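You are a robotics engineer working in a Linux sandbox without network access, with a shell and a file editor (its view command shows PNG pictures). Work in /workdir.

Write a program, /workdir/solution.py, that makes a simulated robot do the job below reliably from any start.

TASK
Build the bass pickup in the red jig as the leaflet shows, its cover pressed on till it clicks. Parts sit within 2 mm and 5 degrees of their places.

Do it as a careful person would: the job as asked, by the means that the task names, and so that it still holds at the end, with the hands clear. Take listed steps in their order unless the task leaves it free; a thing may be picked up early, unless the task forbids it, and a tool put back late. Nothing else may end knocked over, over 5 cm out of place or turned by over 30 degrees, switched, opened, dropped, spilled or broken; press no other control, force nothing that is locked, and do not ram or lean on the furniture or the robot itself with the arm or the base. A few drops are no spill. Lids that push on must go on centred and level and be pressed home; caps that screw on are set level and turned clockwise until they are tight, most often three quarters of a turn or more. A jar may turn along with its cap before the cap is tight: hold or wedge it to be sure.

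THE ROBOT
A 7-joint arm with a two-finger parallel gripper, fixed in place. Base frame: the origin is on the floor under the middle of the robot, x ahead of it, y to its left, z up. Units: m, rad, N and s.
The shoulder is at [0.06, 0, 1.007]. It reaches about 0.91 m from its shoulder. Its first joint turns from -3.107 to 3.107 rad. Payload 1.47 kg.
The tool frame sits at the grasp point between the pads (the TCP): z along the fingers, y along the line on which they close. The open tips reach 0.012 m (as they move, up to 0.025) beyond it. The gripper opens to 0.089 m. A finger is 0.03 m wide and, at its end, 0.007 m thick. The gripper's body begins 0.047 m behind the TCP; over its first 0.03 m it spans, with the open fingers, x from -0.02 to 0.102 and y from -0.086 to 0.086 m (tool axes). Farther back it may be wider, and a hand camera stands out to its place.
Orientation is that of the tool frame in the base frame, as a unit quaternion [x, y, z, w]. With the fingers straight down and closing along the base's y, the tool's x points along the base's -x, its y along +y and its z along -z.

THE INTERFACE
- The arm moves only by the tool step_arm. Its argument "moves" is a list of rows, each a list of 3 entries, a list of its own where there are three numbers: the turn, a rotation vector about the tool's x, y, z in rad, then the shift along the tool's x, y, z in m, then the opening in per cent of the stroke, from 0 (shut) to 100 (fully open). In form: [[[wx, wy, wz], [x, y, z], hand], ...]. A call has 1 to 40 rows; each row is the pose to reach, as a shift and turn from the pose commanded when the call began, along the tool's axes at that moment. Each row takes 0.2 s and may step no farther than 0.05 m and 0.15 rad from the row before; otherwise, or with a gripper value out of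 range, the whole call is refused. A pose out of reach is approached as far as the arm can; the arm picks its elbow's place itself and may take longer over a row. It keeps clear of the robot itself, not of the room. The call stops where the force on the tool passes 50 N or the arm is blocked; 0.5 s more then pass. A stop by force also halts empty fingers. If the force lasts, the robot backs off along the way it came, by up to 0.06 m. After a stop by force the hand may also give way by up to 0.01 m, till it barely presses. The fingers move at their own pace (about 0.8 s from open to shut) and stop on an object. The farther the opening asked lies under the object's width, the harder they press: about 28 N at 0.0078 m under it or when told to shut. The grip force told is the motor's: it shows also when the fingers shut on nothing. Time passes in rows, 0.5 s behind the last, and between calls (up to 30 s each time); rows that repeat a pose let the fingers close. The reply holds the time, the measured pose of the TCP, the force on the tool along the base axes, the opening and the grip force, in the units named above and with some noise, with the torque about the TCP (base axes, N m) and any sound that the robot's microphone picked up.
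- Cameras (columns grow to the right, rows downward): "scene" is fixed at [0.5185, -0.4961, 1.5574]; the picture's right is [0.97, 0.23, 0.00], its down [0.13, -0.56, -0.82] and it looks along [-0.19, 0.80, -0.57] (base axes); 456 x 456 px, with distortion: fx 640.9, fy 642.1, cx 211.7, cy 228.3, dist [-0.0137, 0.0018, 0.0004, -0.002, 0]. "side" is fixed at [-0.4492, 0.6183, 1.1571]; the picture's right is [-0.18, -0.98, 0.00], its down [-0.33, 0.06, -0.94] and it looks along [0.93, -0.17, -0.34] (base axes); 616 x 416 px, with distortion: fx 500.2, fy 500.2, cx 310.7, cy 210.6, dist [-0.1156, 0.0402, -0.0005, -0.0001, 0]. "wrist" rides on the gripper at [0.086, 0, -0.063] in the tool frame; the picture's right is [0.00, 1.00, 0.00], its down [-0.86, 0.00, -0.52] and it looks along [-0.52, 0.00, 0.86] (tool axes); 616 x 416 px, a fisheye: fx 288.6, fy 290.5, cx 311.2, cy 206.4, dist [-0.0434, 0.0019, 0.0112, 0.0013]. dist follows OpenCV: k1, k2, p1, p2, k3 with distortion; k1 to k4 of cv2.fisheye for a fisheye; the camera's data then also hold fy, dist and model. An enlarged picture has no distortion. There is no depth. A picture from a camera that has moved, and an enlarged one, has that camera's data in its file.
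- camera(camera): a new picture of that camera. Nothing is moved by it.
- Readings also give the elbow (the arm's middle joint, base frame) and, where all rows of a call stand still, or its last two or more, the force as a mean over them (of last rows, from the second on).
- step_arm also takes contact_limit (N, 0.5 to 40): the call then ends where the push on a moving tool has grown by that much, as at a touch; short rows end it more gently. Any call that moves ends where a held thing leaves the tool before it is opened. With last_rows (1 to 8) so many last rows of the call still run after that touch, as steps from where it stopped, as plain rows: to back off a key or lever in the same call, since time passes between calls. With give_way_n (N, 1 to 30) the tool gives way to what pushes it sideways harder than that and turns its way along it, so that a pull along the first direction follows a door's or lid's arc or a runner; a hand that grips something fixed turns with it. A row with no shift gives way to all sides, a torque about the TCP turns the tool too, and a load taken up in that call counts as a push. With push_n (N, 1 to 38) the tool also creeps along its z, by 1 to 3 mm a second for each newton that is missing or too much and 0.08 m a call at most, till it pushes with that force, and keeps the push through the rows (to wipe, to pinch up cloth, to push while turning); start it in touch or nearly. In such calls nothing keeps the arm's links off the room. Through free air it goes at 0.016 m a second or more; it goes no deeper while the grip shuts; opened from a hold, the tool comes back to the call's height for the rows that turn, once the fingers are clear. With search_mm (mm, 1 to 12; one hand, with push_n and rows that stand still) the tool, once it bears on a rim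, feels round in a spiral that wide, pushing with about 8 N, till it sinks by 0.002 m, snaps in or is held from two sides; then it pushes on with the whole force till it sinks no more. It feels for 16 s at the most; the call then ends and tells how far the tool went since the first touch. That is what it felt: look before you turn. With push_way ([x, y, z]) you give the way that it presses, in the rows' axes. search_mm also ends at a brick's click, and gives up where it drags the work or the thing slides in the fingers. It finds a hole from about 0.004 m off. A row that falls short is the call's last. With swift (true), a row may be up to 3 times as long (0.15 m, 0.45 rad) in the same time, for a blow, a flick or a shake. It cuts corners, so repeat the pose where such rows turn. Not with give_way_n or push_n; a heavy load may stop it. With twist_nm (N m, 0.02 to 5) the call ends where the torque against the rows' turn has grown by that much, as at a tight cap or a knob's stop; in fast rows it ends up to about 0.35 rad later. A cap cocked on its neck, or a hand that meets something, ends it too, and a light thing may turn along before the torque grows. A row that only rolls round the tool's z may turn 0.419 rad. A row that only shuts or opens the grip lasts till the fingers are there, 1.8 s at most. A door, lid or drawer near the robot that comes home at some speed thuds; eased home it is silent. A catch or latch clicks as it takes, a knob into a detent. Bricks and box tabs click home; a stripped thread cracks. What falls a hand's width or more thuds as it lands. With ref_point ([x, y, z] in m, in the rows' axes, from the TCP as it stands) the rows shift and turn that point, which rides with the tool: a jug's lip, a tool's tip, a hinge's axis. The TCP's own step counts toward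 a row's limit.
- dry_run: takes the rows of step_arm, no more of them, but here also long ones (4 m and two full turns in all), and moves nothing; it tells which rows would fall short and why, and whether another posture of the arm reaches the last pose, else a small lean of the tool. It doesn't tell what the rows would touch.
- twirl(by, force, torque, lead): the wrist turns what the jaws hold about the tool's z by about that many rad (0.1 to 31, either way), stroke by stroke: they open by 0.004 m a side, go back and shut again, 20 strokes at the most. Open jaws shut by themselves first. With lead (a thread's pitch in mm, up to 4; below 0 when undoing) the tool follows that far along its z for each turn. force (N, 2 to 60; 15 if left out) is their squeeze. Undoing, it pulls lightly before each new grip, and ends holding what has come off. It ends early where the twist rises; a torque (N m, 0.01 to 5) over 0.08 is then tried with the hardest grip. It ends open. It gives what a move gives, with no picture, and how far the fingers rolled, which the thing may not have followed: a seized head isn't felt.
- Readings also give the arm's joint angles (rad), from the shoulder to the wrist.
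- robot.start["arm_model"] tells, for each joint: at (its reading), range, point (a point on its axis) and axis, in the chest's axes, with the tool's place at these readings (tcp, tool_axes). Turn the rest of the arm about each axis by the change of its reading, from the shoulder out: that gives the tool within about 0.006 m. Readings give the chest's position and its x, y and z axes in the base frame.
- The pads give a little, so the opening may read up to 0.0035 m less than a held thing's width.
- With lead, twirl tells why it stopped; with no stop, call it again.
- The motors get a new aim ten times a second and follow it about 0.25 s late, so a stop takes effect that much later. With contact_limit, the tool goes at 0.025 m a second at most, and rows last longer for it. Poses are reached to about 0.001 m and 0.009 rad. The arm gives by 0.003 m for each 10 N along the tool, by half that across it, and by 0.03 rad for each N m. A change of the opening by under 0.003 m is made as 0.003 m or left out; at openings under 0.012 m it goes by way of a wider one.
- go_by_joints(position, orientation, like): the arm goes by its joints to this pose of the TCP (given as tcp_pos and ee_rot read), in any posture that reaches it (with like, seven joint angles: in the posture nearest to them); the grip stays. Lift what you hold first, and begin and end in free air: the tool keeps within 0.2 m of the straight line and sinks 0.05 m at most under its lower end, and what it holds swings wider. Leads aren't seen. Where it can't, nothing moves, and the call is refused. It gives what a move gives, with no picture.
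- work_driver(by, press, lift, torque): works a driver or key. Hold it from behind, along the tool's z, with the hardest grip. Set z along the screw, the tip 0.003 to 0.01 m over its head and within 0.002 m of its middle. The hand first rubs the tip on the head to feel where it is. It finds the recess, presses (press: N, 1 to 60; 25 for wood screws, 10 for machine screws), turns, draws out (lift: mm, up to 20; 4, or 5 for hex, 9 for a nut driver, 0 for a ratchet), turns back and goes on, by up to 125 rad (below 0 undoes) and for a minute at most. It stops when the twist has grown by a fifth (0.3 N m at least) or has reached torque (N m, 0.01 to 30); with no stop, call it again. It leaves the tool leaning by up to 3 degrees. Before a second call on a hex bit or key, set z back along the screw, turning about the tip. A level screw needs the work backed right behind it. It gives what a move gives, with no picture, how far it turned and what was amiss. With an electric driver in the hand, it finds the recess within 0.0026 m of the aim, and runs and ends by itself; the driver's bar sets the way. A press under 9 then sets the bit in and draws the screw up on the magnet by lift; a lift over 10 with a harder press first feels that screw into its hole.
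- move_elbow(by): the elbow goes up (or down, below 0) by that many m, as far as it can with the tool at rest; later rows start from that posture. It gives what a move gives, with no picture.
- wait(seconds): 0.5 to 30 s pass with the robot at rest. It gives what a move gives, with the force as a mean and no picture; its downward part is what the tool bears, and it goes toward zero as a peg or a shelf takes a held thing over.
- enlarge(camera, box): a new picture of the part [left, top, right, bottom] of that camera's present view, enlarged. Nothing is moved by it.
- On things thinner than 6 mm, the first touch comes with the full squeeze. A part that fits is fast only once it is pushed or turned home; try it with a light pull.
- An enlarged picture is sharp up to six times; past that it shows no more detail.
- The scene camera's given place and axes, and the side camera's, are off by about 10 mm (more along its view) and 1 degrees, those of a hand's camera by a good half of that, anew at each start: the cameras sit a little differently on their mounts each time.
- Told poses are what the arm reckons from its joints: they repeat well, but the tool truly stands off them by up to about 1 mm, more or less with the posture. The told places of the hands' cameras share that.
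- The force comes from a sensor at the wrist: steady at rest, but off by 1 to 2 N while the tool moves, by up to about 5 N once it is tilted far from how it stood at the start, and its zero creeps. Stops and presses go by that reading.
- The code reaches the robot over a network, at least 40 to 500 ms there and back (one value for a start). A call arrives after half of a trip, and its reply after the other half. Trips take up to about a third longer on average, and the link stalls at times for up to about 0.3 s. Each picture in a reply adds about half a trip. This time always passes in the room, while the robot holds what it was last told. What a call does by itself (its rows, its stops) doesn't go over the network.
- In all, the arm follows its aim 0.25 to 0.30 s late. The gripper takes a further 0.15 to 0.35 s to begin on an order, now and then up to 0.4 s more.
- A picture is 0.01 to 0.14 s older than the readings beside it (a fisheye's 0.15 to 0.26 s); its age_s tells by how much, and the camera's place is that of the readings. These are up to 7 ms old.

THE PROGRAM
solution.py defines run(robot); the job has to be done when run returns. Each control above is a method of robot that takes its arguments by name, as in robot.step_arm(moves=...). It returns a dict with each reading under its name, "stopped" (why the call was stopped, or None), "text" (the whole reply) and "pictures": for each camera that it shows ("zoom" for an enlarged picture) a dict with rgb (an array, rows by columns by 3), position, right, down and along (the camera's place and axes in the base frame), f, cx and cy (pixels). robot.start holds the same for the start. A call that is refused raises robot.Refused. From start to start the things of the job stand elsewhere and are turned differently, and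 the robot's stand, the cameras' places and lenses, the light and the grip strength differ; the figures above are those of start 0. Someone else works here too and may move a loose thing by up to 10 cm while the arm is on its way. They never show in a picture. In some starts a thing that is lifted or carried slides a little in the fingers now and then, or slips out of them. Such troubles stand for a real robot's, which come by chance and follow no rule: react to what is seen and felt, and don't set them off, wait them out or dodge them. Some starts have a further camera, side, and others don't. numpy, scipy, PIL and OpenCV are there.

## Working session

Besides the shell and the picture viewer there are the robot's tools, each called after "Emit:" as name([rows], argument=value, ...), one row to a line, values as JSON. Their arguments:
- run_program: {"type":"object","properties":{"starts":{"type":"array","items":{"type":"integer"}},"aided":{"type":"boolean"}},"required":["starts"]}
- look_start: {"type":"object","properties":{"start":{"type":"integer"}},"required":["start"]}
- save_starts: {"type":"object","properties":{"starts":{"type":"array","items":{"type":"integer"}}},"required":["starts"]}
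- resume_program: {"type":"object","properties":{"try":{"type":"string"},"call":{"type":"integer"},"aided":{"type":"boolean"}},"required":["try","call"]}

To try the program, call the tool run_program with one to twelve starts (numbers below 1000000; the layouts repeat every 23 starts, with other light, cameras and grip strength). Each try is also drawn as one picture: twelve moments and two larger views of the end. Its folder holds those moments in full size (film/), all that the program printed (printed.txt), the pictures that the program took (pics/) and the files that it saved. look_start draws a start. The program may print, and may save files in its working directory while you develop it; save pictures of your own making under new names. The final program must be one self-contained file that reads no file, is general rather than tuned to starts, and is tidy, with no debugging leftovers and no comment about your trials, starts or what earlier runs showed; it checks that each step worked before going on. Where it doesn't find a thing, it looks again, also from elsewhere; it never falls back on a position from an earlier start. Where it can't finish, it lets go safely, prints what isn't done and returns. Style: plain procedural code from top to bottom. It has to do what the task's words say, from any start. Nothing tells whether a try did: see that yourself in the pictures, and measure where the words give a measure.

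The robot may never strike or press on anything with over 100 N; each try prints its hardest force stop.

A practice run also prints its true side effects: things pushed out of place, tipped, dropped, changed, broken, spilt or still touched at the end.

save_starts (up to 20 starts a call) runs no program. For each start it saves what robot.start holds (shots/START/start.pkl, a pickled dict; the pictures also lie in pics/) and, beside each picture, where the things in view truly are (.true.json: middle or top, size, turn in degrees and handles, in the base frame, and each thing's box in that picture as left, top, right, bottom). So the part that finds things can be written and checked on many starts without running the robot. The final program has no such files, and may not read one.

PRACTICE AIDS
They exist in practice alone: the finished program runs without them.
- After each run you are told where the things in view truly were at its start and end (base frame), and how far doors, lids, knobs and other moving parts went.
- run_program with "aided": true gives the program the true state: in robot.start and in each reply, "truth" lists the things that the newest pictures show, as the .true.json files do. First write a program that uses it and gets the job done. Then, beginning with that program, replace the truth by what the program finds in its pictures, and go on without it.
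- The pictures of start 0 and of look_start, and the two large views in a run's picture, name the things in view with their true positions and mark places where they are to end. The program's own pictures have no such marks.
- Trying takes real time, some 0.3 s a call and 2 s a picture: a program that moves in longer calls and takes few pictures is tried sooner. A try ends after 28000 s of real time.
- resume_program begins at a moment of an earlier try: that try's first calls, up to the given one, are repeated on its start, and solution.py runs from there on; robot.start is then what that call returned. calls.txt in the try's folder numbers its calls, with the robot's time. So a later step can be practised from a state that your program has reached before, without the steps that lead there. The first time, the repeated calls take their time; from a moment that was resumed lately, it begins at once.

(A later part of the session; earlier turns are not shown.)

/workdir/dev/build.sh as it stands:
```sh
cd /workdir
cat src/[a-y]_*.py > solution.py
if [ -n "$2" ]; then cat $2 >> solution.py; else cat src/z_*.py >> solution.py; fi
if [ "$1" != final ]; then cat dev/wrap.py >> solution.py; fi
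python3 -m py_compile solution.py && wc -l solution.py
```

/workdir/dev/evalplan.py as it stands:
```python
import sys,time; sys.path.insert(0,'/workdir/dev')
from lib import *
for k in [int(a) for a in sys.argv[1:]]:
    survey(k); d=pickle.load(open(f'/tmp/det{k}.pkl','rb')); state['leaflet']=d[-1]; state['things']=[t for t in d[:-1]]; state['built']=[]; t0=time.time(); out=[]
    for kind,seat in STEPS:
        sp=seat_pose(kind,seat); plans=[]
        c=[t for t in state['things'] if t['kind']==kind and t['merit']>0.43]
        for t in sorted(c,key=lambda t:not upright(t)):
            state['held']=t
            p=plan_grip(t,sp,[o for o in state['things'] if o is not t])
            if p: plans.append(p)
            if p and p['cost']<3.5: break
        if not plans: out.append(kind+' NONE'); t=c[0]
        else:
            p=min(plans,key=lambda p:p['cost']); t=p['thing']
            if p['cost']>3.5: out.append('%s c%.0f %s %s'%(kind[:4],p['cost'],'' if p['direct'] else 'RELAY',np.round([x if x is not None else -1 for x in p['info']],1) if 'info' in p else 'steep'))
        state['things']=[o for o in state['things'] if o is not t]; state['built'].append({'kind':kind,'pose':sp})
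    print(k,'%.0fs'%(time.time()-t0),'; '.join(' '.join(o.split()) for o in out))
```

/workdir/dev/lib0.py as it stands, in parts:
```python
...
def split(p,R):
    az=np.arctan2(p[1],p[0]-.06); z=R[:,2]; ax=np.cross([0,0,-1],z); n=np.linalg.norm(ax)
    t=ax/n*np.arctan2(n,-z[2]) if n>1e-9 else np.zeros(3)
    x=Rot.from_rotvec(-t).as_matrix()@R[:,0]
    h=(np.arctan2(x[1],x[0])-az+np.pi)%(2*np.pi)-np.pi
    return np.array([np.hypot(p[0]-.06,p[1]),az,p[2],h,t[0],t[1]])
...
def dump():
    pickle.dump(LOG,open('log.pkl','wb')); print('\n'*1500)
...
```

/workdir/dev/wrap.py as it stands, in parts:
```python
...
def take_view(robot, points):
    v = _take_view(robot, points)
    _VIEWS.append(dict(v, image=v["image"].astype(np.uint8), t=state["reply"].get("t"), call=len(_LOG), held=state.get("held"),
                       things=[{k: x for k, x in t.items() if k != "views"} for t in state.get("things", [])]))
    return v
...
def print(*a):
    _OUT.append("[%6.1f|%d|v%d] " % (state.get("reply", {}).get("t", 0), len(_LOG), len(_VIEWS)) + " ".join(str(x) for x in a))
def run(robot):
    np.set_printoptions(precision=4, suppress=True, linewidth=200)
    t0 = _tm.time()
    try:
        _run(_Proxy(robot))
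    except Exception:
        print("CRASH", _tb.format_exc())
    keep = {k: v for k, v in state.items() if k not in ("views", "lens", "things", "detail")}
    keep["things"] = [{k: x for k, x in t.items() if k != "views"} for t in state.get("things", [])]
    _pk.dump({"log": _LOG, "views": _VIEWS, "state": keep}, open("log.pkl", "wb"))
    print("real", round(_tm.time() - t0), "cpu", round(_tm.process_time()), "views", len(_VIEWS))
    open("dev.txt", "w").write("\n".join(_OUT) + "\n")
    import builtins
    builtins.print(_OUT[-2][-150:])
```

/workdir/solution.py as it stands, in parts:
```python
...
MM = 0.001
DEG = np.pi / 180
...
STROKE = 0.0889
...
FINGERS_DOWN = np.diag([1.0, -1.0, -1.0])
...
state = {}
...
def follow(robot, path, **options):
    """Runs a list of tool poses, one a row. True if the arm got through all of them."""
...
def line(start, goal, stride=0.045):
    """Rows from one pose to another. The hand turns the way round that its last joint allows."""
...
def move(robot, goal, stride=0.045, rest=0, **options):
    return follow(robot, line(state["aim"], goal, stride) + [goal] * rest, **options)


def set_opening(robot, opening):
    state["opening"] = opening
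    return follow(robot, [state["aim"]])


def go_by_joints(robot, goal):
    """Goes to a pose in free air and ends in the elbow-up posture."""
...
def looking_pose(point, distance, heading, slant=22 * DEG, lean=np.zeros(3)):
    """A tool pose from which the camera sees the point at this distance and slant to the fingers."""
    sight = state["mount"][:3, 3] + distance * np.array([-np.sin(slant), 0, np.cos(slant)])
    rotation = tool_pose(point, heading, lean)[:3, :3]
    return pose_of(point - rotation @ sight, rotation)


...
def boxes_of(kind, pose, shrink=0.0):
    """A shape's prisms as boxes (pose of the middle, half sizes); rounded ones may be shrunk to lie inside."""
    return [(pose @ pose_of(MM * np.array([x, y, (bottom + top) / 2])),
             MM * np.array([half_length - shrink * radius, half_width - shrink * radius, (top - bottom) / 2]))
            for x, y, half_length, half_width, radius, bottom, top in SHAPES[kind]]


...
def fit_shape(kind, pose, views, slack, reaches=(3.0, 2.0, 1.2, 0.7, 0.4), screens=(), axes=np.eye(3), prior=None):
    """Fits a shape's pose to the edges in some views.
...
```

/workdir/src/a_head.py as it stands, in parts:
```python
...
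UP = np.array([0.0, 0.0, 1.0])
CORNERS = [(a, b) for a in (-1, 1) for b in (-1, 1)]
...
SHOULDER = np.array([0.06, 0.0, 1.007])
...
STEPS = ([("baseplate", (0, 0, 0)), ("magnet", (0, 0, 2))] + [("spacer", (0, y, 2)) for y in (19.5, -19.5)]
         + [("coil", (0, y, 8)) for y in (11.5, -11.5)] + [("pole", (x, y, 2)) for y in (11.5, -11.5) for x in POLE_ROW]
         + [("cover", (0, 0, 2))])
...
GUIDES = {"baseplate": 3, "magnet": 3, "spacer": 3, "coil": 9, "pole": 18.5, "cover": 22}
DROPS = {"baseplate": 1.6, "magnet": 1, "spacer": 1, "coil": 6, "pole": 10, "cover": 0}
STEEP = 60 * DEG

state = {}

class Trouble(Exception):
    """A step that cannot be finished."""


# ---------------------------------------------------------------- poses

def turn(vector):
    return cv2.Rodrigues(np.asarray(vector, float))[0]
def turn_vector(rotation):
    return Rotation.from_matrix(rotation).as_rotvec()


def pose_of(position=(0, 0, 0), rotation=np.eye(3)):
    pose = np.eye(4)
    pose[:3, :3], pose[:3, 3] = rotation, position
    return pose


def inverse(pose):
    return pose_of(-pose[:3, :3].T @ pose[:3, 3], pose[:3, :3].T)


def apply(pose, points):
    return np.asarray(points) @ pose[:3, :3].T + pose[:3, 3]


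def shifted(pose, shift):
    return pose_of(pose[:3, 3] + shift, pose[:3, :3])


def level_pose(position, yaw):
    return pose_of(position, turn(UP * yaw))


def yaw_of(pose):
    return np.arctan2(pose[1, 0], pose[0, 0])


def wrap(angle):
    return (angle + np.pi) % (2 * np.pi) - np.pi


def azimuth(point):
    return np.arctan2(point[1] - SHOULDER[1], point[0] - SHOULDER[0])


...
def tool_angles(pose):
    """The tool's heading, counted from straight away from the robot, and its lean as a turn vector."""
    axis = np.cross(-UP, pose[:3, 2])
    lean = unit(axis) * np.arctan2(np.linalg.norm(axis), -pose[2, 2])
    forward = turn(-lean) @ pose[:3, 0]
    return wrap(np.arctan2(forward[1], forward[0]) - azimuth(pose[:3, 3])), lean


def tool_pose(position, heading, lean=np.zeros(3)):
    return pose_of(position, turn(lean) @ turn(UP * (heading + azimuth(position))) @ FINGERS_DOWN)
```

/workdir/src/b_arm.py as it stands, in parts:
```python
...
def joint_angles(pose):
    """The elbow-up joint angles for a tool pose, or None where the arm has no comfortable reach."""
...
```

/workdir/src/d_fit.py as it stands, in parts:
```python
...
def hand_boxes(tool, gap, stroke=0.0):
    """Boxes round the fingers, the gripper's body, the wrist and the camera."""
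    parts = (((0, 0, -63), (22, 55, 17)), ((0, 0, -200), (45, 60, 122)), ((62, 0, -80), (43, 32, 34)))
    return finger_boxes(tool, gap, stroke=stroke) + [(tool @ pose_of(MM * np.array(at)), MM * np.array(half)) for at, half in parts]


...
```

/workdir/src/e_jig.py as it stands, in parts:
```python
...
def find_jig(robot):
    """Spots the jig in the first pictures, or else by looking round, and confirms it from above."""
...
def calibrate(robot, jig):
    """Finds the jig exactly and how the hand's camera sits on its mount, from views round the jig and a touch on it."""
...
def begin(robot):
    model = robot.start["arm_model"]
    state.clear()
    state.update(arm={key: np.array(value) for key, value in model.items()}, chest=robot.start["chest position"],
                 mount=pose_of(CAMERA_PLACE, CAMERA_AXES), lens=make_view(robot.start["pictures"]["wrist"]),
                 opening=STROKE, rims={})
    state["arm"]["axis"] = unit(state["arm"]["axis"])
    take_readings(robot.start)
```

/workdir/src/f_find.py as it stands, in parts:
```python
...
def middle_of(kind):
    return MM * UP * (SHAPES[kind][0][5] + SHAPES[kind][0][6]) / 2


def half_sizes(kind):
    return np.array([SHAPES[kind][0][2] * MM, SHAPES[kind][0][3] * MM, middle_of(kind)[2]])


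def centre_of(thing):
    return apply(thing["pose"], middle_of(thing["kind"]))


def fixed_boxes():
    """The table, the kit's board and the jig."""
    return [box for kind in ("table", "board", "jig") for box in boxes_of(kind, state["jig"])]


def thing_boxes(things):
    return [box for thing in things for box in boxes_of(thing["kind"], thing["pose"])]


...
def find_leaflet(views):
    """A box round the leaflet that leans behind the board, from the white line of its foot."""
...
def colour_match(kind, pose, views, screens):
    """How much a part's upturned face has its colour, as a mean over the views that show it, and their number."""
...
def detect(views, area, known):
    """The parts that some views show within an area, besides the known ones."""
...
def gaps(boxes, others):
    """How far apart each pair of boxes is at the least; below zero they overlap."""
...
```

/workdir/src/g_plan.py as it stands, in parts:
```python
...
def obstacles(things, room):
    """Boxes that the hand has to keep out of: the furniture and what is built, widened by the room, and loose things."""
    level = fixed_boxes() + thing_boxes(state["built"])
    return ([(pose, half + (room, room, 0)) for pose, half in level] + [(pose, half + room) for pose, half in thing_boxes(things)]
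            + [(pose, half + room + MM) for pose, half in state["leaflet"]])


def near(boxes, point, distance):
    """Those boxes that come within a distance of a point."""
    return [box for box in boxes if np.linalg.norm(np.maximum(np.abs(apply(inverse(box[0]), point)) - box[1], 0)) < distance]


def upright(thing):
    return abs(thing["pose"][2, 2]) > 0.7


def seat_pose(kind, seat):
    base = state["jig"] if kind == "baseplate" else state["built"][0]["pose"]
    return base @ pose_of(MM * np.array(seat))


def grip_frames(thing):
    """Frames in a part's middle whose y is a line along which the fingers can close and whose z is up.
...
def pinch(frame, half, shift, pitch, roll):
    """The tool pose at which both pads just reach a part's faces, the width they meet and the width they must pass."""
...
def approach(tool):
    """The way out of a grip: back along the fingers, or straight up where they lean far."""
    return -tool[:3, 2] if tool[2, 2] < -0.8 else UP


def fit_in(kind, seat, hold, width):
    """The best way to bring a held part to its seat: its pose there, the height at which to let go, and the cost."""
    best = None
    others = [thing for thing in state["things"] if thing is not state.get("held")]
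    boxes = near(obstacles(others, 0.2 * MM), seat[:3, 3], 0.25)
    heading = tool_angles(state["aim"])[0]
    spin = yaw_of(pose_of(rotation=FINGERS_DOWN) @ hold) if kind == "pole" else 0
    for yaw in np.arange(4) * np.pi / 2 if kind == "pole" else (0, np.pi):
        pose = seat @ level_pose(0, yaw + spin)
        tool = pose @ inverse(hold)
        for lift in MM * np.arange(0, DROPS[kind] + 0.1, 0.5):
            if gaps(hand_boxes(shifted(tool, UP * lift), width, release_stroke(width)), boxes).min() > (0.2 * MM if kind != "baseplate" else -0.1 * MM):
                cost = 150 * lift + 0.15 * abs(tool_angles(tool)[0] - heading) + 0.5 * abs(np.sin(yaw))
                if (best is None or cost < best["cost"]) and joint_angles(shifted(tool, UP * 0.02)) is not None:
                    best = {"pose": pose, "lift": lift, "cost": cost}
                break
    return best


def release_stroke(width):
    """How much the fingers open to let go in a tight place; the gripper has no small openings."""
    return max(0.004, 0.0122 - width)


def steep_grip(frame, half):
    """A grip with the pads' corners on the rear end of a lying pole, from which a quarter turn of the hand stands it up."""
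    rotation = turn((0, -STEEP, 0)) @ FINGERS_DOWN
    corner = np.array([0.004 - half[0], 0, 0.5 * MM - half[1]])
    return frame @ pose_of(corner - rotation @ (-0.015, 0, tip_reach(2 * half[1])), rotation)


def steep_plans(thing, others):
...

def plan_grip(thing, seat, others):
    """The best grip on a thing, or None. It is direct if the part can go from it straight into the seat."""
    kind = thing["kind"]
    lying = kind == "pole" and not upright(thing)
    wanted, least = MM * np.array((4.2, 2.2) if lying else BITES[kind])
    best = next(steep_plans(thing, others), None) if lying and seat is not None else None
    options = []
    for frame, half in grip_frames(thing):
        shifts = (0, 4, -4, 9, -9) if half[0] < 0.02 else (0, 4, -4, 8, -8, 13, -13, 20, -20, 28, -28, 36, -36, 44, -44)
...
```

View /tmp/s.png

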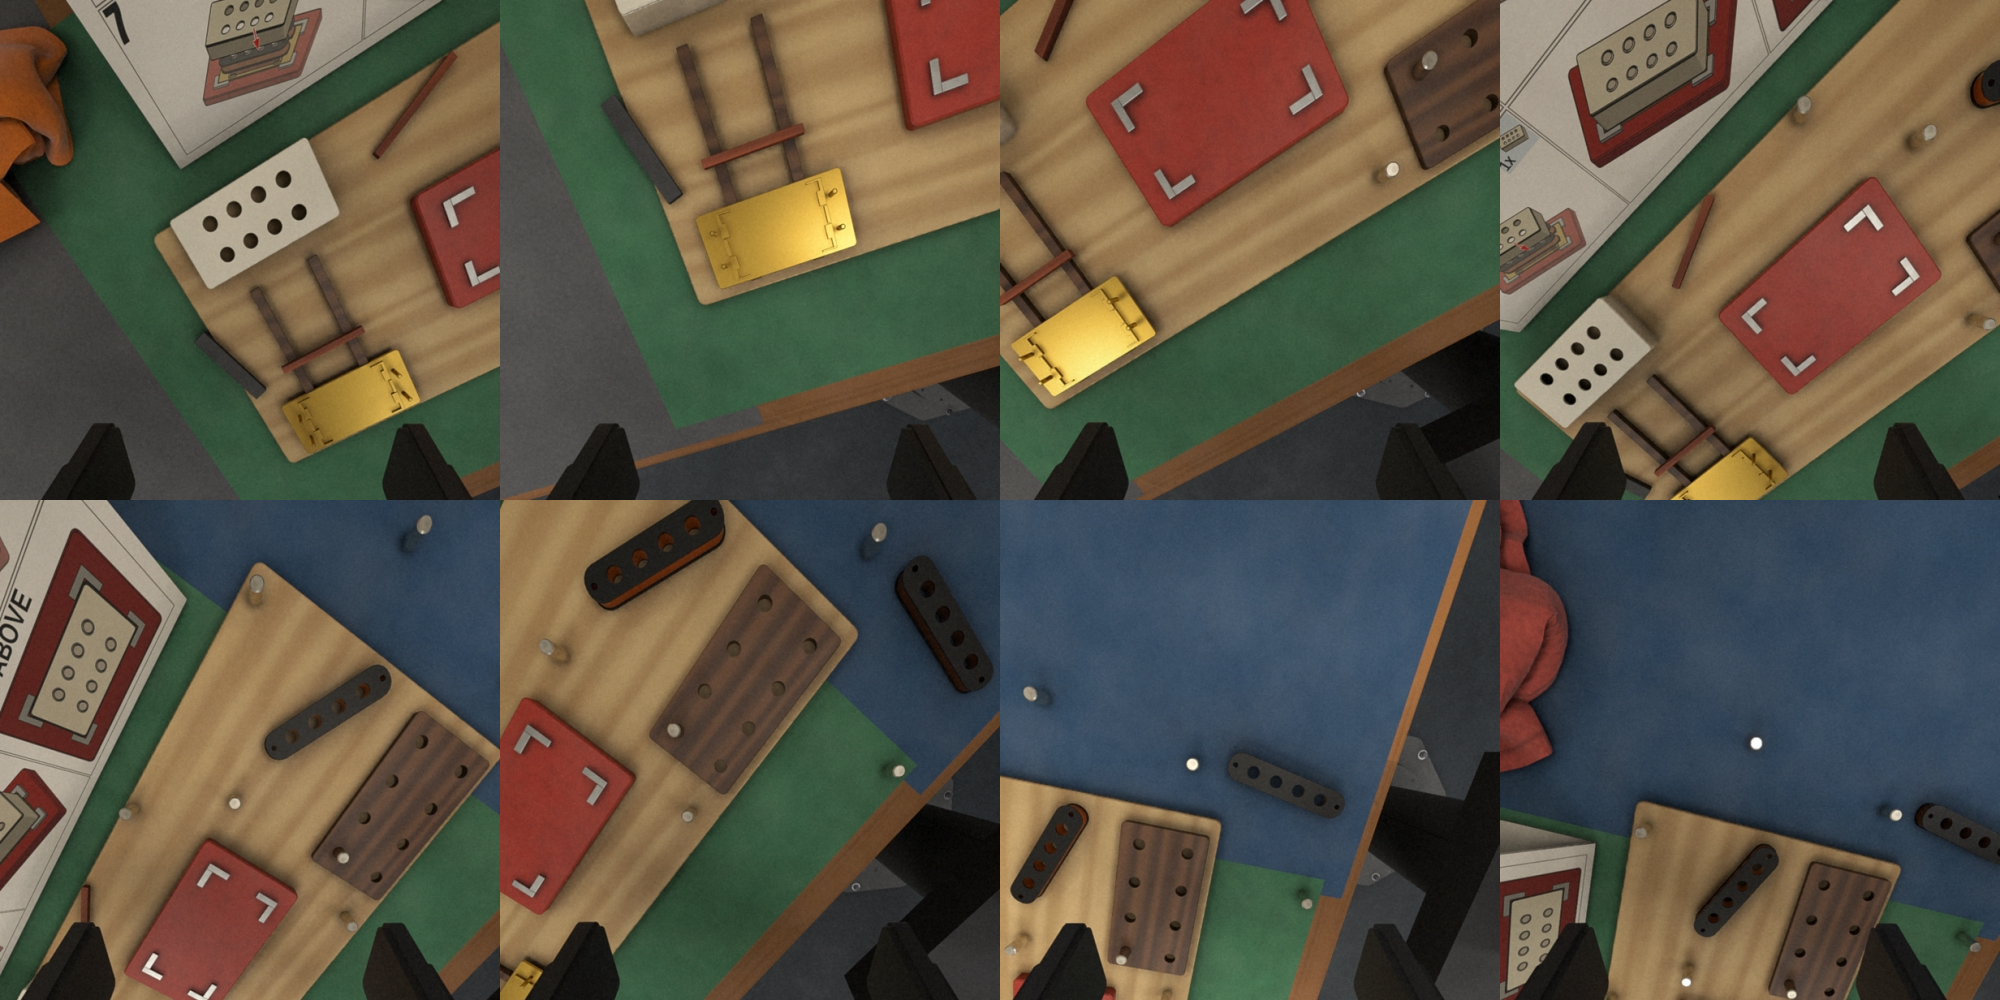

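```bash
cd /workdir
python3 - <<'E'
p='src/g_plan.py'
s=open(p).read()
i=s.index('def plan_grip(')
s=s[:i]+'''def grip_options(thing, others):
    """Ways to set the fingers on a thing, the plainest first."""
    surroundings = [(spare * MM, near(obstacles(others, room * MM), centre_of(thing), 0.2), penalty)
                    for spare, room, penalty in ((5.5, 6, 0), (4, 3, 0.8), (3, 1.5, 2), (2, 0.7, 5))]
    standing = thing["kind"] == "pole" and upright(thing)
    options = []
    for frame, half in grip_frames(thing):
        heading = tool_angles(frame @ pose_of(rotation=FINGERS_DOWN))[0]
        awkward = 0.2 * abs(heading + 1.2 * standing) + 1.5 * (abs(heading) > 155 * DEG)
        shifts = (0, 4, -4, 9, -9) if half[0] < 0.02 else (0, 4, -4, 8, -8, 13, -13, 20, -20, 28, -28, 36, -36, 44, -44)
        for shift in MM * np.array([shift for shift in shifts if abs(shift) * MM < half[0] + 0.0095]):
            for pitch in DEG * np.array((0, 6, -6, 12, -12, 18, -18, 24, -24, 32)):
                for roll in DEG * np.array((0,) if standing else (0, 6, -6, 12, -12, 19, -19)):
                    cost = awkward + 60 * abs(shift) + 6 * abs(pitch) + 14 * abs(roll) + 20 * (roll != 0)
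                    options += [(cost + penalty, frame, half, shift, pitch, roll, spare, boxes) for spare, boxes, penalty in surroundings]
    return sorted(options, key=lambda option: option[0])


def plan_grip(thing, seat, others):
    """The best grip on a thing, or None. It is direct if the part can go from it straight into the seat."""
    kind = thing["kind"]
    lying = kind == "pole" and not upright(thing)
    wanted, least = MM * np.array((4.2, 2.2) if lying else BITES[kind])
    best = next(steep_plans(thing, others), None) if lying and seat is not None else None
    seat = seat if upright(thing) else None
    out_of_reach = set()
    for cost, frame, half, shift, pitch, roll, spare, boxes in grip_options(thing, others):
        if best and cost + (0 if seat is not None and roll == 0 else 20) >= best["cost"] - 0.3:
            break
        attitude = (id(frame), pitch, roll, round(shift / 0.02))
        pinched = attitude not in out_of_reach and pinch(frame, half, shift, pitch, roll)
        if not pinched:
            continue
        touching, width, passage = pinched
        opening = min(STROKE, max(passage + 2 * spare, 0.0122))
        if gaps(hand_boxes(touching @ pose_of((0, 0, least)), width, opening - width), boxes).min() < 0.4 * MM:
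            continue
        if any(joint_angles(shifted(touching, approach(touching) * lift)) is None for lift in (0.025, -least)):
            out_of_reach.add(attitude)
            continue
        for bite in np.linspace(wanted, least, 6):
            tool = touching @ pose_of((0, 0, bite))
            hand = hand_boxes(tool, width, opening - width)
            if gaps(hand, boxes).min() < 0.4 * MM:
                continue
            direct = seat is not None and roll == 0 and fit_in(kind, seat, inverse(tool) @ thing["pose"], width, others) is not None
            total = cost + 2.5 * (wanted - bite) / (wanted - least) + 20 * (not direct)
            if best is None or total < best["cost"]:
                best = {"thing": thing, "tool": tool, "width": width, "opening": opening, "direct": direct, "cost": total,
                        "floor": gaps(hand, fixed_boxes() + thing_boxes(state["built"])).min()}
                best["info"] = np.round((shift / MM, pitch / DEG, roll / DEG, bite / MM, spare / MM), 1)  #D
            if direct or seat is None or roll != 0:
                break
    return best


'''
s=s.replace('''def fit_in(kind, seat, hold, width):''','''def fit_in(kind, seat, hold, width, others):''')
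s=s.replace('''    others = [thing for thing in state["things"] if thing is not state.get("held")]
    boxes = near(obstacles(others, 0.2 * MM), seat[:3, 3], 0.25)
''','''    boxes = near(obstacles(others, 0.2 * MM), seat[:3, 3], 0.15)
''')
open(p,'w').write(s)
p='dev/evalplan.py'
s=open(p).read()
s=s.replace("np.round([x if x is not None else -1 for x in p['info']],1)","p['info']").replace("for o in out))","for o in out),flush=True)")
open(p,'w').write(s)
E
(timeout 500 python3 dev/evalplan.py 0 1 2 3 4 5 6 7 8 9 10 11 > /tmp/e1.txt 2>&1 &) ; timeout 500 python3 dev/evalplan.py 12 13 14 15 16 17 18 19 20 21 22 > /tmp/e2.txt 2>&1; sleep 20; cat /tmp/e1.txt /tmp/e2.txt
```

```text
0 27s magn c25 RELAY [ 9. 24. 0. 4.8 3. ]; spac c22 RELAY [ 0. 18. 0. 4.3 5.5]; spacer NONE; cove c50 RELAY [-36. 24. -12. 3. 5.5]
1 17s spac c23 RELAY [0. 6. 0. 3.6 4. ]; spacer NONE; cove c4 [ 0. 32. 0. 13. 5.5]
2 75s spac c20 RELAY [0. 0. 0. 4.3 5.5]; spac c21 RELAY [0. 6. 0. 4.3 5.5]; pole c26 RELAY [ 9. 32. 0. 4.2 3. ]
3 99s spac c20 RELAY [0. 0. 0. 4.3 5.5]; spac c20 RELAY [0. 0. 0. 4.3 5.5]
4 48s spac c20 RELAY [0. 0. 0. 4.3 5.5]; spac c22 RELAY [-28. 0. 0. 4.3 5.5]; pole NONE; cove c4 [ 0. 32. 0. 13. 5.5]
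5 84s spac c20 RELAY [0. 0. 0. 4.3 5.5]; spac c20 RELAY [0. 0. 0. 4.3 5.5]
6 89s baseplate NONE; spac c20 RELAY [0. 0. 0. 4.3 5.5]; spac c22 RELAY [ 4. -6. 0. 4.3 4. ]; pole c10 RELAY steep; pole c28 RELAY [ 9. 24. 0. 4.2 2. ]; pole NONE
12 51s spac c20 RELAY [0. 0. 0. 4.3 5.5]; spac c21 RELAY [0. 0. 0. 3.9 4. ]; pole c26 RELAY [ 9. 24. 0. 3.8 3. ]
13 66s spac c20 RELAY [0. 0. 0. 4.3 5.5]; spac c22 RELAY [0. 0. 0. 3.6 4. ]; pole c25 RELAY [ 9. 24. 0. 4.2 3. ]
14 73s spac c20 RELAY [0. 0. 0. 4.3 5.5]; spac c21 RELAY [0. 0. 0. 4.3 4. ]; pole NONE
15 90s spac c20 RELAY [0. 0. 0. 4.3 5.5]; spac c20 RELAY [0. 0. 0. 4.3 5.5]; pole NONE
16 33s spac c20 RELAY [0. 0. 0. 4.3 5.5]; spac c23 RELAY [ 0. 12. 0. 3.9 4. ]; cove c4 [ 0. 32. 0. 13. 5.5]
17 54s spac c20 RELAY [0. 0. 0. 4.3 5.5]; spac c22 RELAY [0. 6. 0. 4.3 4. ]
18 46s spac c20 RELAY [0. 0. 0. 4.3 5.5]; spac c22 RELAY [0. 6. 0. 3.9 4. ]; pole c22 RELAY [-9. 0. 0. 3.8 4. ]; pole c26 RELAY [ 4. 24. 0. 3.4 3. ]
```

```bash
cd /workdir; python3 - <<'E'
p='src/g_plan.py'
s=open(p).read()
i=s.index('def release_stroke'); j=s.index('def steep_grip')
s=s[:i]+s[j:]
s=s.replace("release_stroke(width)","RELEASE")
open(p,'w').write(s)
p='src/a_head.py'
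s=open(p).read()
s=s.replace("STEEP = 60 * DEG\n","STEEP = 60 * DEG\nRELEASE = 4 * MM\n")
s=s.replace('''    """A step that cannot be finished."""
''','''    """A step that cannot be finished."""


class Mishap(Exception):
    """A move that went wrong, but can be tried again after a new look round."""
''')
open(p,'w').write(s)
p='src/e_jig.py'
s=open(p).read()
s=s.replace("opening=STROKE, rims={})","opening=STROKE, rims={}, built=[], things=[], leaflet=[], held=None)")
open(p,'w').write(s)
E
cat > src/h_do.py <<'E'
# ---------------------------------------------------------------- moving over the bench

def carried_boxes(tool):
    held = state["held"]
    load = boxes_of(held["kind"], tool @ held["hold"])[:1] if held else []
    return hand_boxes(tool, max(state["gap"], state["opening"])) + load


def raised(tool, height):
    """The pose, lifted if need be, so that the hand and its load stay this high over the jig."""
    lowest = min(pose[2, 3] - np.abs(pose[2, :3]) @ half for pose, half in carried_boxes(tool))
    return shifted(tool, UP * max(0.0, state["jig"][2, 3] + height - lowest))


def holding():
    return state["gap"] > max(MM, state["held"]["width"] - 0.005)


def check_load():
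    if state["held"] and not holding():
        raise Mishap("the %s slipped out of the fingers" % state["held"]["kind"])


def travel(robot, goal):
    """Takes the hand to a pose by a way over the parts and clear of the leaflet, and lets it come to rest."""
    start = state["aim"]
    for height in (0.04, 0.07, 0.11, 0.16):
        way = [raised(pose, height) for pose in [start] + line(start, goal)]
        if all(gaps(carried_boxes(pose), [sheet]).min() > 0.01 for pose in way[1:-1] for sheet in state["leaflet"]):
            break
    way = [start] + way + [goal]
    rows = [row for a, b in zip(way, way[1:]) if np.abs(a - b).max() > 1e-4 for row in line(a, b)]
    if not follow(robot, rows + [goal] * 2):
        check_load()
        print("travel stopped", state["reply"]["text"][:200])  #D
        move(robot, raised(state["aim"], 0.12))
        if not (go_by_joints(robot, raised(goal, 0.09)) and move(robot, goal, rest=2)):
            raise Mishap("the arm did not get there")
    check_load()


def straighten_arm(robot, point):
    """Undoes the elbow's drift to one side, on the way toward a point."""
    if abs(state["joints"][2]) > 0.45:
        high = raised(state["aim"], 0.11)
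        move(robot, high)
        between = apply(state["jig"], (apply(inverse(state["jig"]), point)[0] / 2, -0.05, 0.15))
        go_by_joints(robot, tool_pose(between, np.clip(tool_angles(high)[0], -2.5, 2.5)))


def home_in(robot, goal):
    """Goes to a near pose and trims the small error that the joints leave."""
    for _ in range(4):
        move(robot, goal, 0.01, rest=1)
        if np.linalg.norm((state["tool"][:2, 3] - goal[:2, 3])) < 0.3 * MM:
            break
    check_load()


def viewpoints(point, distance, headings):
    """Reachable poses from which the camera looks down on a point."""
    for heading, lean in headings:
        toward = azimuth(point) + heading * DEG
        pose = looking_pose(point, distance, heading * DEG, 20 * DEG, lean * DEG * np.array([np.sin(toward), -np.cos(toward), 0]))
        clear = all(gaps(hand_boxes(pose, STROKE), [sheet]).min() > 0.015 for sheet in state["leaflet"])
        if clear and np.linalg.norm((apply(pose, (0, 0, -0.3)) - SHOULDER)[:2]) > 0.2 and joint_angles(pose) is not None:
            yield pose


def survey(robot, wide=False):
    """Looks over the whole kit and lists the loose parts."""
    state["opening"] = STROKE
    views = []
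    headings = [(-70, 14), (-40, 14), (-110, 14), (-20, 20), (0, 28), (-150, 14), (70, 14)]
    columns, rows = ((-0.3, -0.13, 0.04, 0.21, 0.38), (0.08, -0.16)) if wide else ((-0.2, -0.04, 0.12, 0.28), (0.04, -0.12))
    for index, x in enumerate(columns):
        for y in rows[::(-1) ** index]:
            point = apply(state["jig"], (x, y, -0.01))
            pose = next(viewpoints(point, 0.27, [(-heading, lean) for heading, lean in headings] if wide else headings), None)
            if pose is not None:
                straighten_arm(robot, point)
                travel(robot, pose)
                views.append(take_view(robot, apply(state["jig"], [(x + 0.14 * a, y + 0.14 * b, -0.01) for a, b in CORNERS])))
    state["leaflet"] = state["leaflet"] or find_leaflet(views)
    area = state["jig"] @ pose_of((0.04, -0.02, 0)), 0.4 + 0.1 * wide, 0.22 + 0.04 * wide
    state["things"] = detect(views, area, state["built"])
    for thing in state["things"]:  #D
        print("  ", thing["kind"], (apply(inverse(state["jig"]), centre_of(thing)) / MM).round(1), "up %.2f merit %.2f" % (thing["pose"][2, 2], thing["merit"]))  #D


# ---------------------------------------------------------------- taking and placing parts

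def corners_of(kind, pose, margin):
    half = half_sizes(kind) + margin
    return apply(pose, [middle_of(kind) + half * (a, b, c) for a, b in CORNERS for c in (-1, 1)])


def others_than(thing):
    return [other for other in state["things"] if other is not thing]


def choose(kind, seat):
    """The plan for the part of this kind that is easiest to take."""
    best = None
    things = [thing for thing in state["things"] if thing["kind"] == kind]
    for thing in sorted(things, key=lambda thing: (not upright(thing), -thing["merit"])):
        plan = plan_grip(thing, seat, others_than(thing))
        if plan and (best is None or plan["cost"] < best["cost"]):
            best = plan
        if best and best["cost"] < 3.5:
            break
    return best


def pick(robot, plan):
    """Looks at a part from close by, corrects the grip to where it lies, and lifts it."""
    thing, kind = plan["thing"], plan["thing"]["kind"]
    straighten_arm(robot, centre_of(thing))
    state["opening"] = plan["opening"]
    back = approach(plan["tool"])
    travel(robot, shifted(plan["tool"], back * 0.035))
    view = take_view(robot, corners_of(kind, thing["pose"], 0.012))
    screens = state["leaflet"] + thing_boxes(others_than(thing) + state["built"]) + boxes_of("board", state["jig"])
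    slack = (3, 3, 0.4, 0.5, 0.5, 0.01 if kind == "pole" and upright(thing) else 3)
    pose, support = fit_shape(kind, thing["pose"], [view], slack, screens=screens)
    match = colour_match(kind, pose, [view], screens)[0]
    change = pose @ inverse(thing["pose"])
    print("pick", kind, plan.get("info"), "cost %.1f floor %.1f" % (plan["cost"], plan["floor"] / MM), "support %.2f match %.2f" % (support, match),  #D
          "moved", ((apply(change, centre_of(thing)) - centre_of(thing)) / MM).round(1), (turn_vector(change[:3, :3]) / DEG).round(1))  #D
    if support < 0.3 or match < 0.15:
        raise Mishap("the %s is no longer where it was seen" % kind)
    thing["pose"], tool = pose, change @ plan["tool"]
    home_in(robot, shifted(tool, back * 0.014))
    reached = move(robot, tool, 0.0015, rest=1, contact_limit=3)
    short = (state["tool"][:3, 3] - tool[:3, 3]) @ back
    if not reached and short > 0.002:
        print("short", short / MM, state["reply"]["text"][:200])  #D
        move(robot, shifted(tool, back * 0.03))
        raise Mishap("the fingers met something on their way to the %s" % kind)
    before = state["tool"]
    set_opening(robot, 0.0)
    follow(robot, [state["aim"]] * 2)
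    hold = inverse(before) @ pose
    hold = shifted(hold, (0, -apply(hold, middle_of(kind))[1], 0))
    state.update(things=others_than(thing), held={"kind": kind, "hold": hold, "width": plan["width"]})
    print("  closed: short %.1f gap %.1f of %.1f" % (short / MM, state["gap"] / MM, plan["width"] / MM), "force", state["reply"]["force"], state["reply"]["finger_force"])  #D
    check_load()
    move(robot, shifted(state["aim"], back * 0.02), 0.01)
    check_load()


def look_at_hold(view):
    """Refits how the held part sits between the pads, where it may have slid or swung."""
    held, tool = state["held"], view["tool"]
    prior = tool @ held["hold"]
    slack = (2.5, 0.5, 0.7, 0.7, 4, 0.01 if held["kind"] == "pole" else 0.7)
    pose, support = fit_shape(held["kind"], prior, [view], slack, axes=tool[:3, :3])
    change = inverse(tool) @ pose @ inverse(held["hold"])
    print("  hold support %.2f" % support, "shift", ((apply(inverse(tool) @ pose, middle_of(held["kind"])) - apply(held["hold"], middle_of(held["kind"]))) / MM).round(1), (turn_vector(change[:3, :3]) / DEG).round(1))  #D
    if support > 0.3:
        held["hold"] = inverse(tool) @ pose


def look_at_base(view, kind):
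    """Refits what a part is to be seated on: the jig, or the baseplate with all that it carries."""
    load = boxes_of(kind, view["tool"] @ state["held"]["hold"]) if state["held"] else []
    if not state["built"]:
        base = {"kind": "jig", "pose": state["jig"]}
    else:
        base = state["built"][4 if kind == "pole" else 0]
    screens = load + thing_boxes([thing for thing in state["built"] if thing is not base])
    pose, support = fit_shape(base["kind"], base["pose"], [view], (1.5, 1.5, 0.4, 0.2, 0.2, 1), (2, 1.2, 0.7, 0.4, 0.4), screens)
    change = pose @ inverse(base["pose"])
    print("  base", base["kind"], "support %.2f" % support, ((pose[:3, 3] - base["pose"][:3, 3]) / MM).round(1), (turn_vector(change[:3, :3]) / DEG).round(1))  #D
    return change if support > 0.3 else np.eye(4)


def insert(robot, seat):
    """Brings the held part over its seat, aligns it by eye, lowers it till it is home and lets go."""
    held = state["held"]
    kind, nominal = held["kind"], seat_pose(held["kind"], seat)
    entry = GUIDES[kind] * MM
    seating = fit_in(kind, nominal, held["hold"], held["width"], state["things"])
    if seating is None:
        raise Mishap("the %s cannot be seated from this grip" % kind)
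    travel(robot, shifted(seating["pose"], UP * (entry + 0.005)) @ inverse(held["hold"]))
    view = take_view(robot, np.r_[corners_of("baseplate", state["jig"], 0.008), corners_of(kind, state["tool"] @ held["hold"], 0.004)])
    look_at_hold(view)
    target = look_at_base(view, kind) @ nominal
    seating = fit_in(kind, target, held["hold"], held["width"], state["things"])
    if seating is None:
        raise Mishap("the %s has slid too far in the fingers" % kind)
    home, lift = seating["pose"] @ inverse(held["hold"]), seating["lift"]
    home_in(robot, shifted(home, UP * (entry + 0.002)))
    print("  over", ((state["tool"][:3, 3] - home[:3, 3]) / MM).round(1), "lift", lift / MM)  #D
    move(robot, shifted(home, UP * (lift if lift else -0.002)), 0.001, rest=1, contact_limit=3)
    print("  down", ((state["tool"][:3, 3] - home[:3, 3]) / MM).round(1), state["reply"]["force"], state["reply"]["stopped"])  #D
    check_load()
    if state["tool"][2, 3] - home[2, 3] > lift + 0.0015:
        way = state["aim"][:3, :3].T @ -UP
        follow(robot, [state["aim"]] * 3, push_n=8, search_mm=3, push_way=way.tolist())
        print("  search", ((state["tool"][:3, 3] - home[:3, 3]) / MM).round(1), state["reply"]["text"][:300])  #D
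    set_opening(robot, held["width"] + RELEASE)
    print("  released gap %.1f" % (state["gap"] / MM), state["reply"]["force"])  #D
    state["held"] = None
    move(robot, shifted(state["aim"], UP * 0.02), 0.01)
    state["opening"] = STROKE
    move(robot, shifted(state["aim"], UP * 0.02), rest=4)
    view = take_view(robot, corners_of("baseplate", state["jig"], 0.012))
    pose, support = fit_shape(kind, seating["pose"], [view], (2, 2, 0.4, 0.5, 0.5, 2), screens=thing_boxes(state["built"]))
    print("  seated support %.2f" % support, (apply(inverse(nominal), pose[:3, 3]) / MM).round(1), (turn_vector(pose[:3, :3] @ seating["pose"][:3, :3].T) / DEG).round(1))  #D
    state["built"].append({"kind": kind, "pose": level_pose(np.r_[pose[:2, 3], nominal[2, 3]], yaw_of(pose)) if kind == "baseplate" else nominal})


def build_in(robot, kind, seat):
    plan = choose(kind, seat_pose(kind, seat))
    if plan is None or not plan["direct"]:
        raise Trouble("no plan")
    pick(robot, plan)
    insert(robot, seat)


E
cat > src/z_main.py <<'E'
def run(robot):
    begin(robot)
    resume(robot)  #D
    try:
        if "jig" not in state:  #D
            calibrate(robot, find_jig(robot))
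            survey(robot)
        for kind, seat in STEPS[len(state["built"]):]:
            snapshot()  #D
            build_in(robot, kind, seat)
    except Trouble as trouble:
        print("Not done:", trouble)
E
python3 - <<'E'
p='dev/wrap.py'
s=open(p).read()
s=s.replace('''def run(robot):
    np.set''','''_SNAPS = {}
_BASE = [0]
def _light(x):
    return [{k: v for k, v in t.items() if k != "views"} for t in x]
def snapshot():
    import copy
    keep = {k: v for k, v in state.items() if k not in ("lens", "rims", "things")}
    keep["things"] = _light(state["things"])
    _SNAPS[_BASE[0] + len(_LOG)] = copy.deepcopy(keep)
    print("=== snapshot call", _BASE[0] + len(_LOG), "built", len(state["built"]))
def resume(robot):
    if RESUME:
        d = _pk.load(open("/workdir/runs/%s/log.pkl" % RESUME[0], "rb"))
        state.update(d["snaps"][RESUME[1]]); _BASE[0] = RESUME[1]
_begin = begin
def begin(robot):
    if RESUME:
        import glob
        s0 = _pk.load(open("/workdir/shots/%d/start.pkl" % (int(RESUME[0].split("start")[1].split("_")[0]) % 23), "rb"))
        d = _pk.load(open("/workdir/runs/%s/log.pkl" % RESUME[0], "rb"))
        state.clear(); state.update(rims={}, lens=dict(d["lens"], image=np.zeros((416, 616, 3))))
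    else:
        _begin(robot)
def run(robot):
    np.set''')
s=s.replace('_pk.dump({"log": _LOG,','_pk.dump({"snaps": _SNAPS, "lens": dict(state["lens"], image=None), "log": _LOG,')
s=s.replace('len(_LOG), len(_VIEWS)) + " "','_BASE[0] + len(_LOG), len(_VIEWS)) + " "')
s=s.replace('''        import glob
        s0 = _pk.load(open("/workdir/shots/%d/start.pkl" % (int(RESUME[0].split("start")[1].split("_")[0]) % 23), "rb"))
''','')
s=s.replace('held=state.get("held"),','held=dict(state["held"]) if state.get("held") else None, built=list(state.get("built", [])),')
open(p,'w').write(s)
E
cat > dev/build.sh <<'E'
# build.sh dev [RUN CALL] | build.sh final
cd /workdir
if [ "$1" = final ]; then cat src/[a-z]_*.py | grep -v '#D$' > solution.py
else cat src/[a-z]_*.py > solution.py
  if [ -n "$2" ]; then echo "RESUME = ('$2', $3)" >> solution.py; else echo "RESUME = None" >> solution.py; fi
  cat dev/wrap.py >> solution.py; fi
python3 -m py_compile solution.py && wc -l solution.py
E
bash dev/build.sh dev
```

```text
1276 solution.py
```

Emit:
run_program(starts=[3,5,9,17])

```text
start 3: the program ran to its end; ended at 273 s after 151 calls; force stops 0; side effects: pk coil is still touched; picture: runs/013_start3/film.png
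truly, at the start (base frame, m): brass baseplate middle [0.435, 0.41, 0.763], turned -90.0 degrees; bar magnet middle [0.513, 0.483, 0.751], turned 16.0 degrees; wooden spacer middle [0.491, 0.41, 0.758], turned -90.0 degrees; wound coil middle [0.535, 0.03, 0.754], turned -115.0 degrees; wooden spacer middle [0.612, 0.282, 0.751], turned 114.0 degrees; wound coil middle [0.356, -0.063, 0.746], turned -10.0 degrees; steel pole piece middle [0.622, 0.169, 0.759], turned -153.0 degrees; steel pole piece middle [0.463, 0.108, 0.759], turned 75.0 degrees; steel pole piece middle [0.549, -0.089, 0.751], turned 177.0 degrees; steel pole piece middle [0.618, -0.005, 0.759], turned 42.0 degrees; steel pole piece middle [0.42, 0.152, 0.759], turned -159.0 degrees; steel pole piece middle [0.557, 0.118, 0.759], turned -70.0 degrees; steel pole piece middle [0.43, -0.065, 0.751], turned -155.0 degrees; steel pole piece middle [0.316, 0.028, 0.751], turned -176.0 degrees; white pickup cover middle [0.602, 0.41, 0.759], turned -90.0 degrees; red pickup jig middle [0.515, 0.23, 0.755], turned -90.0 degrees
truly, at the end (base frame, m): brass baseplate middle [0.515, 0.231, 0.768], turned -90.0 degrees; bar magnet middle [0.515, 0.231, 0.765], turned -90.0 degrees; wooden spacer middle [0.495, 0.231, 0.765], turned -90.0 degrees; wound coil middle [0.527, 0.23, 0.789], turned -90.0 degrees; wooden spacer middle [0.534, 0.231, 0.765], turned 89.0 degrees; wound coil middle [0.503, 0.231, 0.775], turned 90.0 degrees; steel pole piece middle [0.622, 0.169, 0.759], turned -153.0 degrees; steel pole piece middle [0.463, 0.108, 0.759], turned 75.0 degrees; steel pole piece middle [0.549, -0.089, 0.751], turned 177.0 degrees; steel pole piece middle [0.618, -0.005, 0.759], turned 42.0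 degrees; steel pole piece middle [0.42, 0.152, 0.759], turned -159.0 degrees; steel pole piece middle [0.557, 0.118, 0.759], turned -70.0 degrees; steel pole piece middle [0.43, -0.065, 0.751], turned -155.0 degrees; steel pole piece middle [0.316, 0.028, 0.751], turned -176.0 degrees; white pickup cover middle [0.602, 0.41, 0.759], turned -90.0 degrees; red pickup jig middle [0.515, 0.231, 0.755], turned -90.0 degrees
", line 1174, in insert
    raise Mishap("the %s has slid too far in the fingers" % kind)
<run_path>.Mishap: the coil has slid too far in the fingers

start 5: the program ran to its end; ended at 581 s after 307 calls; force stops 0; side effects: none; picture: runs/013_start5/film.png
truly, at the start (base frame, m): brass baseplate middle [0.08, 0.562, 0.763], turned -85.0 degrees; bar magnet middle [0.15, 0.659, 0.758], turned -45.0 degrees; wooden spacer middle [0.128, 0.637, 0.758], turned -45.0 degrees; wound coil middle [0.307, 0.218, 0.746], turned -43.0 degrees; wooden spacer middle [0.33, 0.613, 0.751], turned 165.0 degrees; wound coil middle [0.453, 0.46, 0.754], turned -45.0 degrees; steel pole piece middle [0.261, 0.383, 0.759], turned -156.0 degrees; steel pole piece middle [0.286, 0.421, 0.759], turned -155.0 degrees; steel pole piece middle [0.501, 0.472, 0.751], turned 31.0 degrees; steel pole piece middle [0.42, 0.371, 0.759], turned -131.0 degrees; steel pole piece middle [0.467, 0.507, 0.751], turned -119.0 degrees; steel pole piece middle [0.402, 0.505, 0.759], turned 58.0 degrees; steel pole piece middle [0.335, 0.261, 0.751], turned 24.0 degrees; steel pole piece middle [0.45, 0.267, 0.751], turned -2.0 degrees; white pickup cover middle [0.206, 0.716, 0.759], turned -45.0 degrees; short valve middle [0.725, 0.218, 0.786], turned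 -45.0 degrees
truly, at the end (base frame, m): brass baseplate middle [0.273, 0.526, 0.768], turned -45.0 degrees; bar magnet middle [0.273, 0.527, 0.765], turned -45.0 degrees; wooden spacer middle [0.259, 0.513, 0.765], turned -45.0 degrees; wound coil middle [0.264, 0.518, 0.775], turned -45.0 degrees; wooden spacer middle [0.287, 0.54, 0.765], turned 135.0 degrees; wound coil middle [0.28, 0.535, 0.775], turned 135.0 degrees; steel pole piece middle [0.274, 0.541, 0.773], turned 147.0 degrees; steel pole piece middle [0.244, 0.539, 0.773], turned 151.0 degrees; steel pole piece middle [0.271, 0.512, 0.773], turned 30.0 degrees; steel pole piece middle [0.258, 0.525, 0.773], turned -154.0 degrees; steel pole piece middle [0.284, 0.499, 0.773], turned -120.0 degrees; steel pole piece middle [0.287, 0.528, 0.773], turned 30.0 degrees; steel pole piece middle [0.301, 0.514, 0.773], turned -6.0 degrees; steel pole piece middle [0.453, 0.323, 0.745], turned 149.0 degrees; white pickup cover middle [0.207, 0.716, 0.759], turned -45.0 degrees; pickup kit board middle [0.272, 0.527, 0.747], turned -45.0 degrees
3, in check_load
    raise Mishap("the %s slipped out of the fingers" % state["held"]["kind"])
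<run_path>.Mishap: the pole slipped out of the fingers

start 9: the program ran to its end; ended at 102 s after 51 calls; force stops 0; side effects: pk base is still touched; picture: runs/013_start9/film.png
truly, at the start (base frame, m): brass baseplate middle [0.032, 0.603, 0.76], turned -113.0 degrees; bar magnet middle [0.094, 0.668, 0.755], turned -35.0 degrees; wooden spacer middle [0.304, 0.645, 0.751], turned 99.0 degrees; wound coil middle [0.412, 0.419, 0.754], turned -45.0 degrees; wooden spacer middle [0.391, 0.547, 0.751], turned -27.0 degrees; wound coil middle [0.453, 0.46, 0.754], turned -45.0 degrees; steel pole piece middle [0.341, 0.451, 0.759], turned -38.0 degrees; steel pole piece middle [0.263, 0.395, 0.759], turned 18.0 degrees; steel pole piece middle [0.42, 0.262, 0.751], turned -140.0 degrees; steel pole piece middle [0.423, 0.328, 0.759], turned -111.0 degrees; steel pole piece middle [0.287, 0.413, 0.759], turned -87.0 degrees; steel pole piece middle [0.347, 0.411, 0.759], turned -179.0 degrees; steel pole piece middle [0.519, 0.427, 0.759], turned 70.0 degrees; steel pole piece middle [0.546, 0.341, 0.751], turned 48.0 degrees; white pickup cover middle [0.144, 0.747, 0.759], turned 18.0 degrees
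truly, at the end (base frame, m): brass baseplate middle [0.025, 0.599, 0.778], turned -113.0 degrees; bar magnet middle [0.094, 0.668, 0.755], turned -35.0 degrees; wooden spacer middle [0.304, 0.645, 0.751], turned 99.0 degrees; wound coil middle [0.412, 0.419, 0.754], turned -45.0 degrees; wooden spacer middle [0.391, 0.547, 0.751], turned -27.0 degrees; wound coil middle [0.453, 0.46, 0.754], turned -45.0 degrees; steel pole piece middle [0.341, 0.451, 0.759], turned -38.0 degrees; steel pole piece middle [0.263, 0.395, 0.759], turned 18.0 degrees; steel pole piece middle [0.42, 0.262, 0.751], turned -140.0 degrees; steel pole piece middle [0.423, 0.328, 0.759], turned -111.0 degrees; steel pole piece middle [0.287, 0.413, 0.759], turned -87.0 degrees; steel pole piece middle [0.347, 0.411, 0.759], turned -179.0 degrees; steel pole piece middle [0.519, 0.427, 0.759], turned 70.0 degrees; steel pole piece middle [0.546, 0.341, 0.751], turned 48.0 degrees; white pickup cover middle [0.144, 0.747, 0.759], turned 18.0 degrees; red pickup jig middle [0.272, 0.527, 0.755], turned -45.0 degrees
ne 1167, in insert
    raise Mishap("the %s cannot be seated from this grip" % kind)
<run_path>.Mishap: the baseplate cannot be seated from this grip

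start 17: the program ran to its end; ended at 95 s after 50 calls; force stops 0; side effects: pk base is still touched; picture: runs/013_start17/film.png
truly, at the start (base frame, m): brass baseplate middle [0.469, 0.503, 0.761], turned -83.0 degrees; bar magnet middle [0.572, 0.46, 0.758], turned -90.0 degrees; wooden spacer middle [0.541, 0.46, 0.758], turned -90.0 degrees; wound coil middle [0.614, 0.028, 0.754], turned -153.0 degrees; wooden spacer middle [0.603, 0.46, 0.758], turned -90.0 degrees; wound coil middle [0.388, -0.053, 0.746], turned -27.0 degrees; steel pole piece middle [0.533, 0.176, 0.759], turned -172.0 degrees; steel pole piece middle [0.485, 0.187, 0.759], turned -19.0 degrees; steel pole piece middle [0.544, 0.063, 0.759], turned 65.0 degrees; steel pole piece middle [0.405, 0.054, 0.751], turned 17.0 degrees; steel pole piece middle [0.484, 0.215, 0.759], turned 55.0 degrees; steel pole piece middle [0.62, 0.139, 0.759], turned 61.0 degrees; steel pole piece middle [0.41, 0.014, 0.751], turned -128.0 degrees; steel pole piece middle [0.679, 0.082, 0.759], turned 172.0 degrees; white pickup cover middle [0.652, 0.46, 0.759], turned -90.0 degrees; red pickup jig middle [0.565, 0.28, 0.755], turned -90.0 degrees
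truly, at the end (base frame, m): brass baseplate middle [0.564, 0.28, 0.776], turned -90.0 degrees; bar magnet middle [0.572, 0.46, 0.758], turned -90.0 degrees; wooden spacer middle [0.541, 0.46, 0.758], turned -90.0 degrees; wound coil middle [0.614, 0.028, 0.754], turned -153.0 degrees; wooden spacer middle [0.603, 0.46, 0.758], turned -90.0 degrees; wound coil middle [0.388, -0.053, 0.746], turned -27.0 degrees; steel pole piece middle [0.533, 0.176, 0.759], turned -172.0 degrees; steel pole piece middle [0.485, 0.187, 0.759], turned -19.0 degrees; steel pole piece middle [0.544, 0.063, 0.759], turned 65.0 degrees; steel pole piece middle [0.405, 0.054, 0.751], turned 17.0 degrees; steel pole piece middle [0.484, 0.215, 0.759], turned 55.0 degrees; steel pole piece middle [0.62, 0.139, 0.759], turned 61.0 degrees; steel pole piece middle [0.41, 0.014, 0.751], turned -128.0 degrees; steel pole piece middle [0.679, 0.082, 0.759], turned 172.0 degrees; white pickup cover middle [0.652, 0.46, 0.759], turned -90.0 degrees; red pickup jig middle [0.565, 0.28, 0.755], turned -90.0 degrees
ne 1174, in insert
    raise Mishap("the %s has slid too far in the fingers" % kind)
<run_path>.Mishap: the baseplate has slid too far in the fingers
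```

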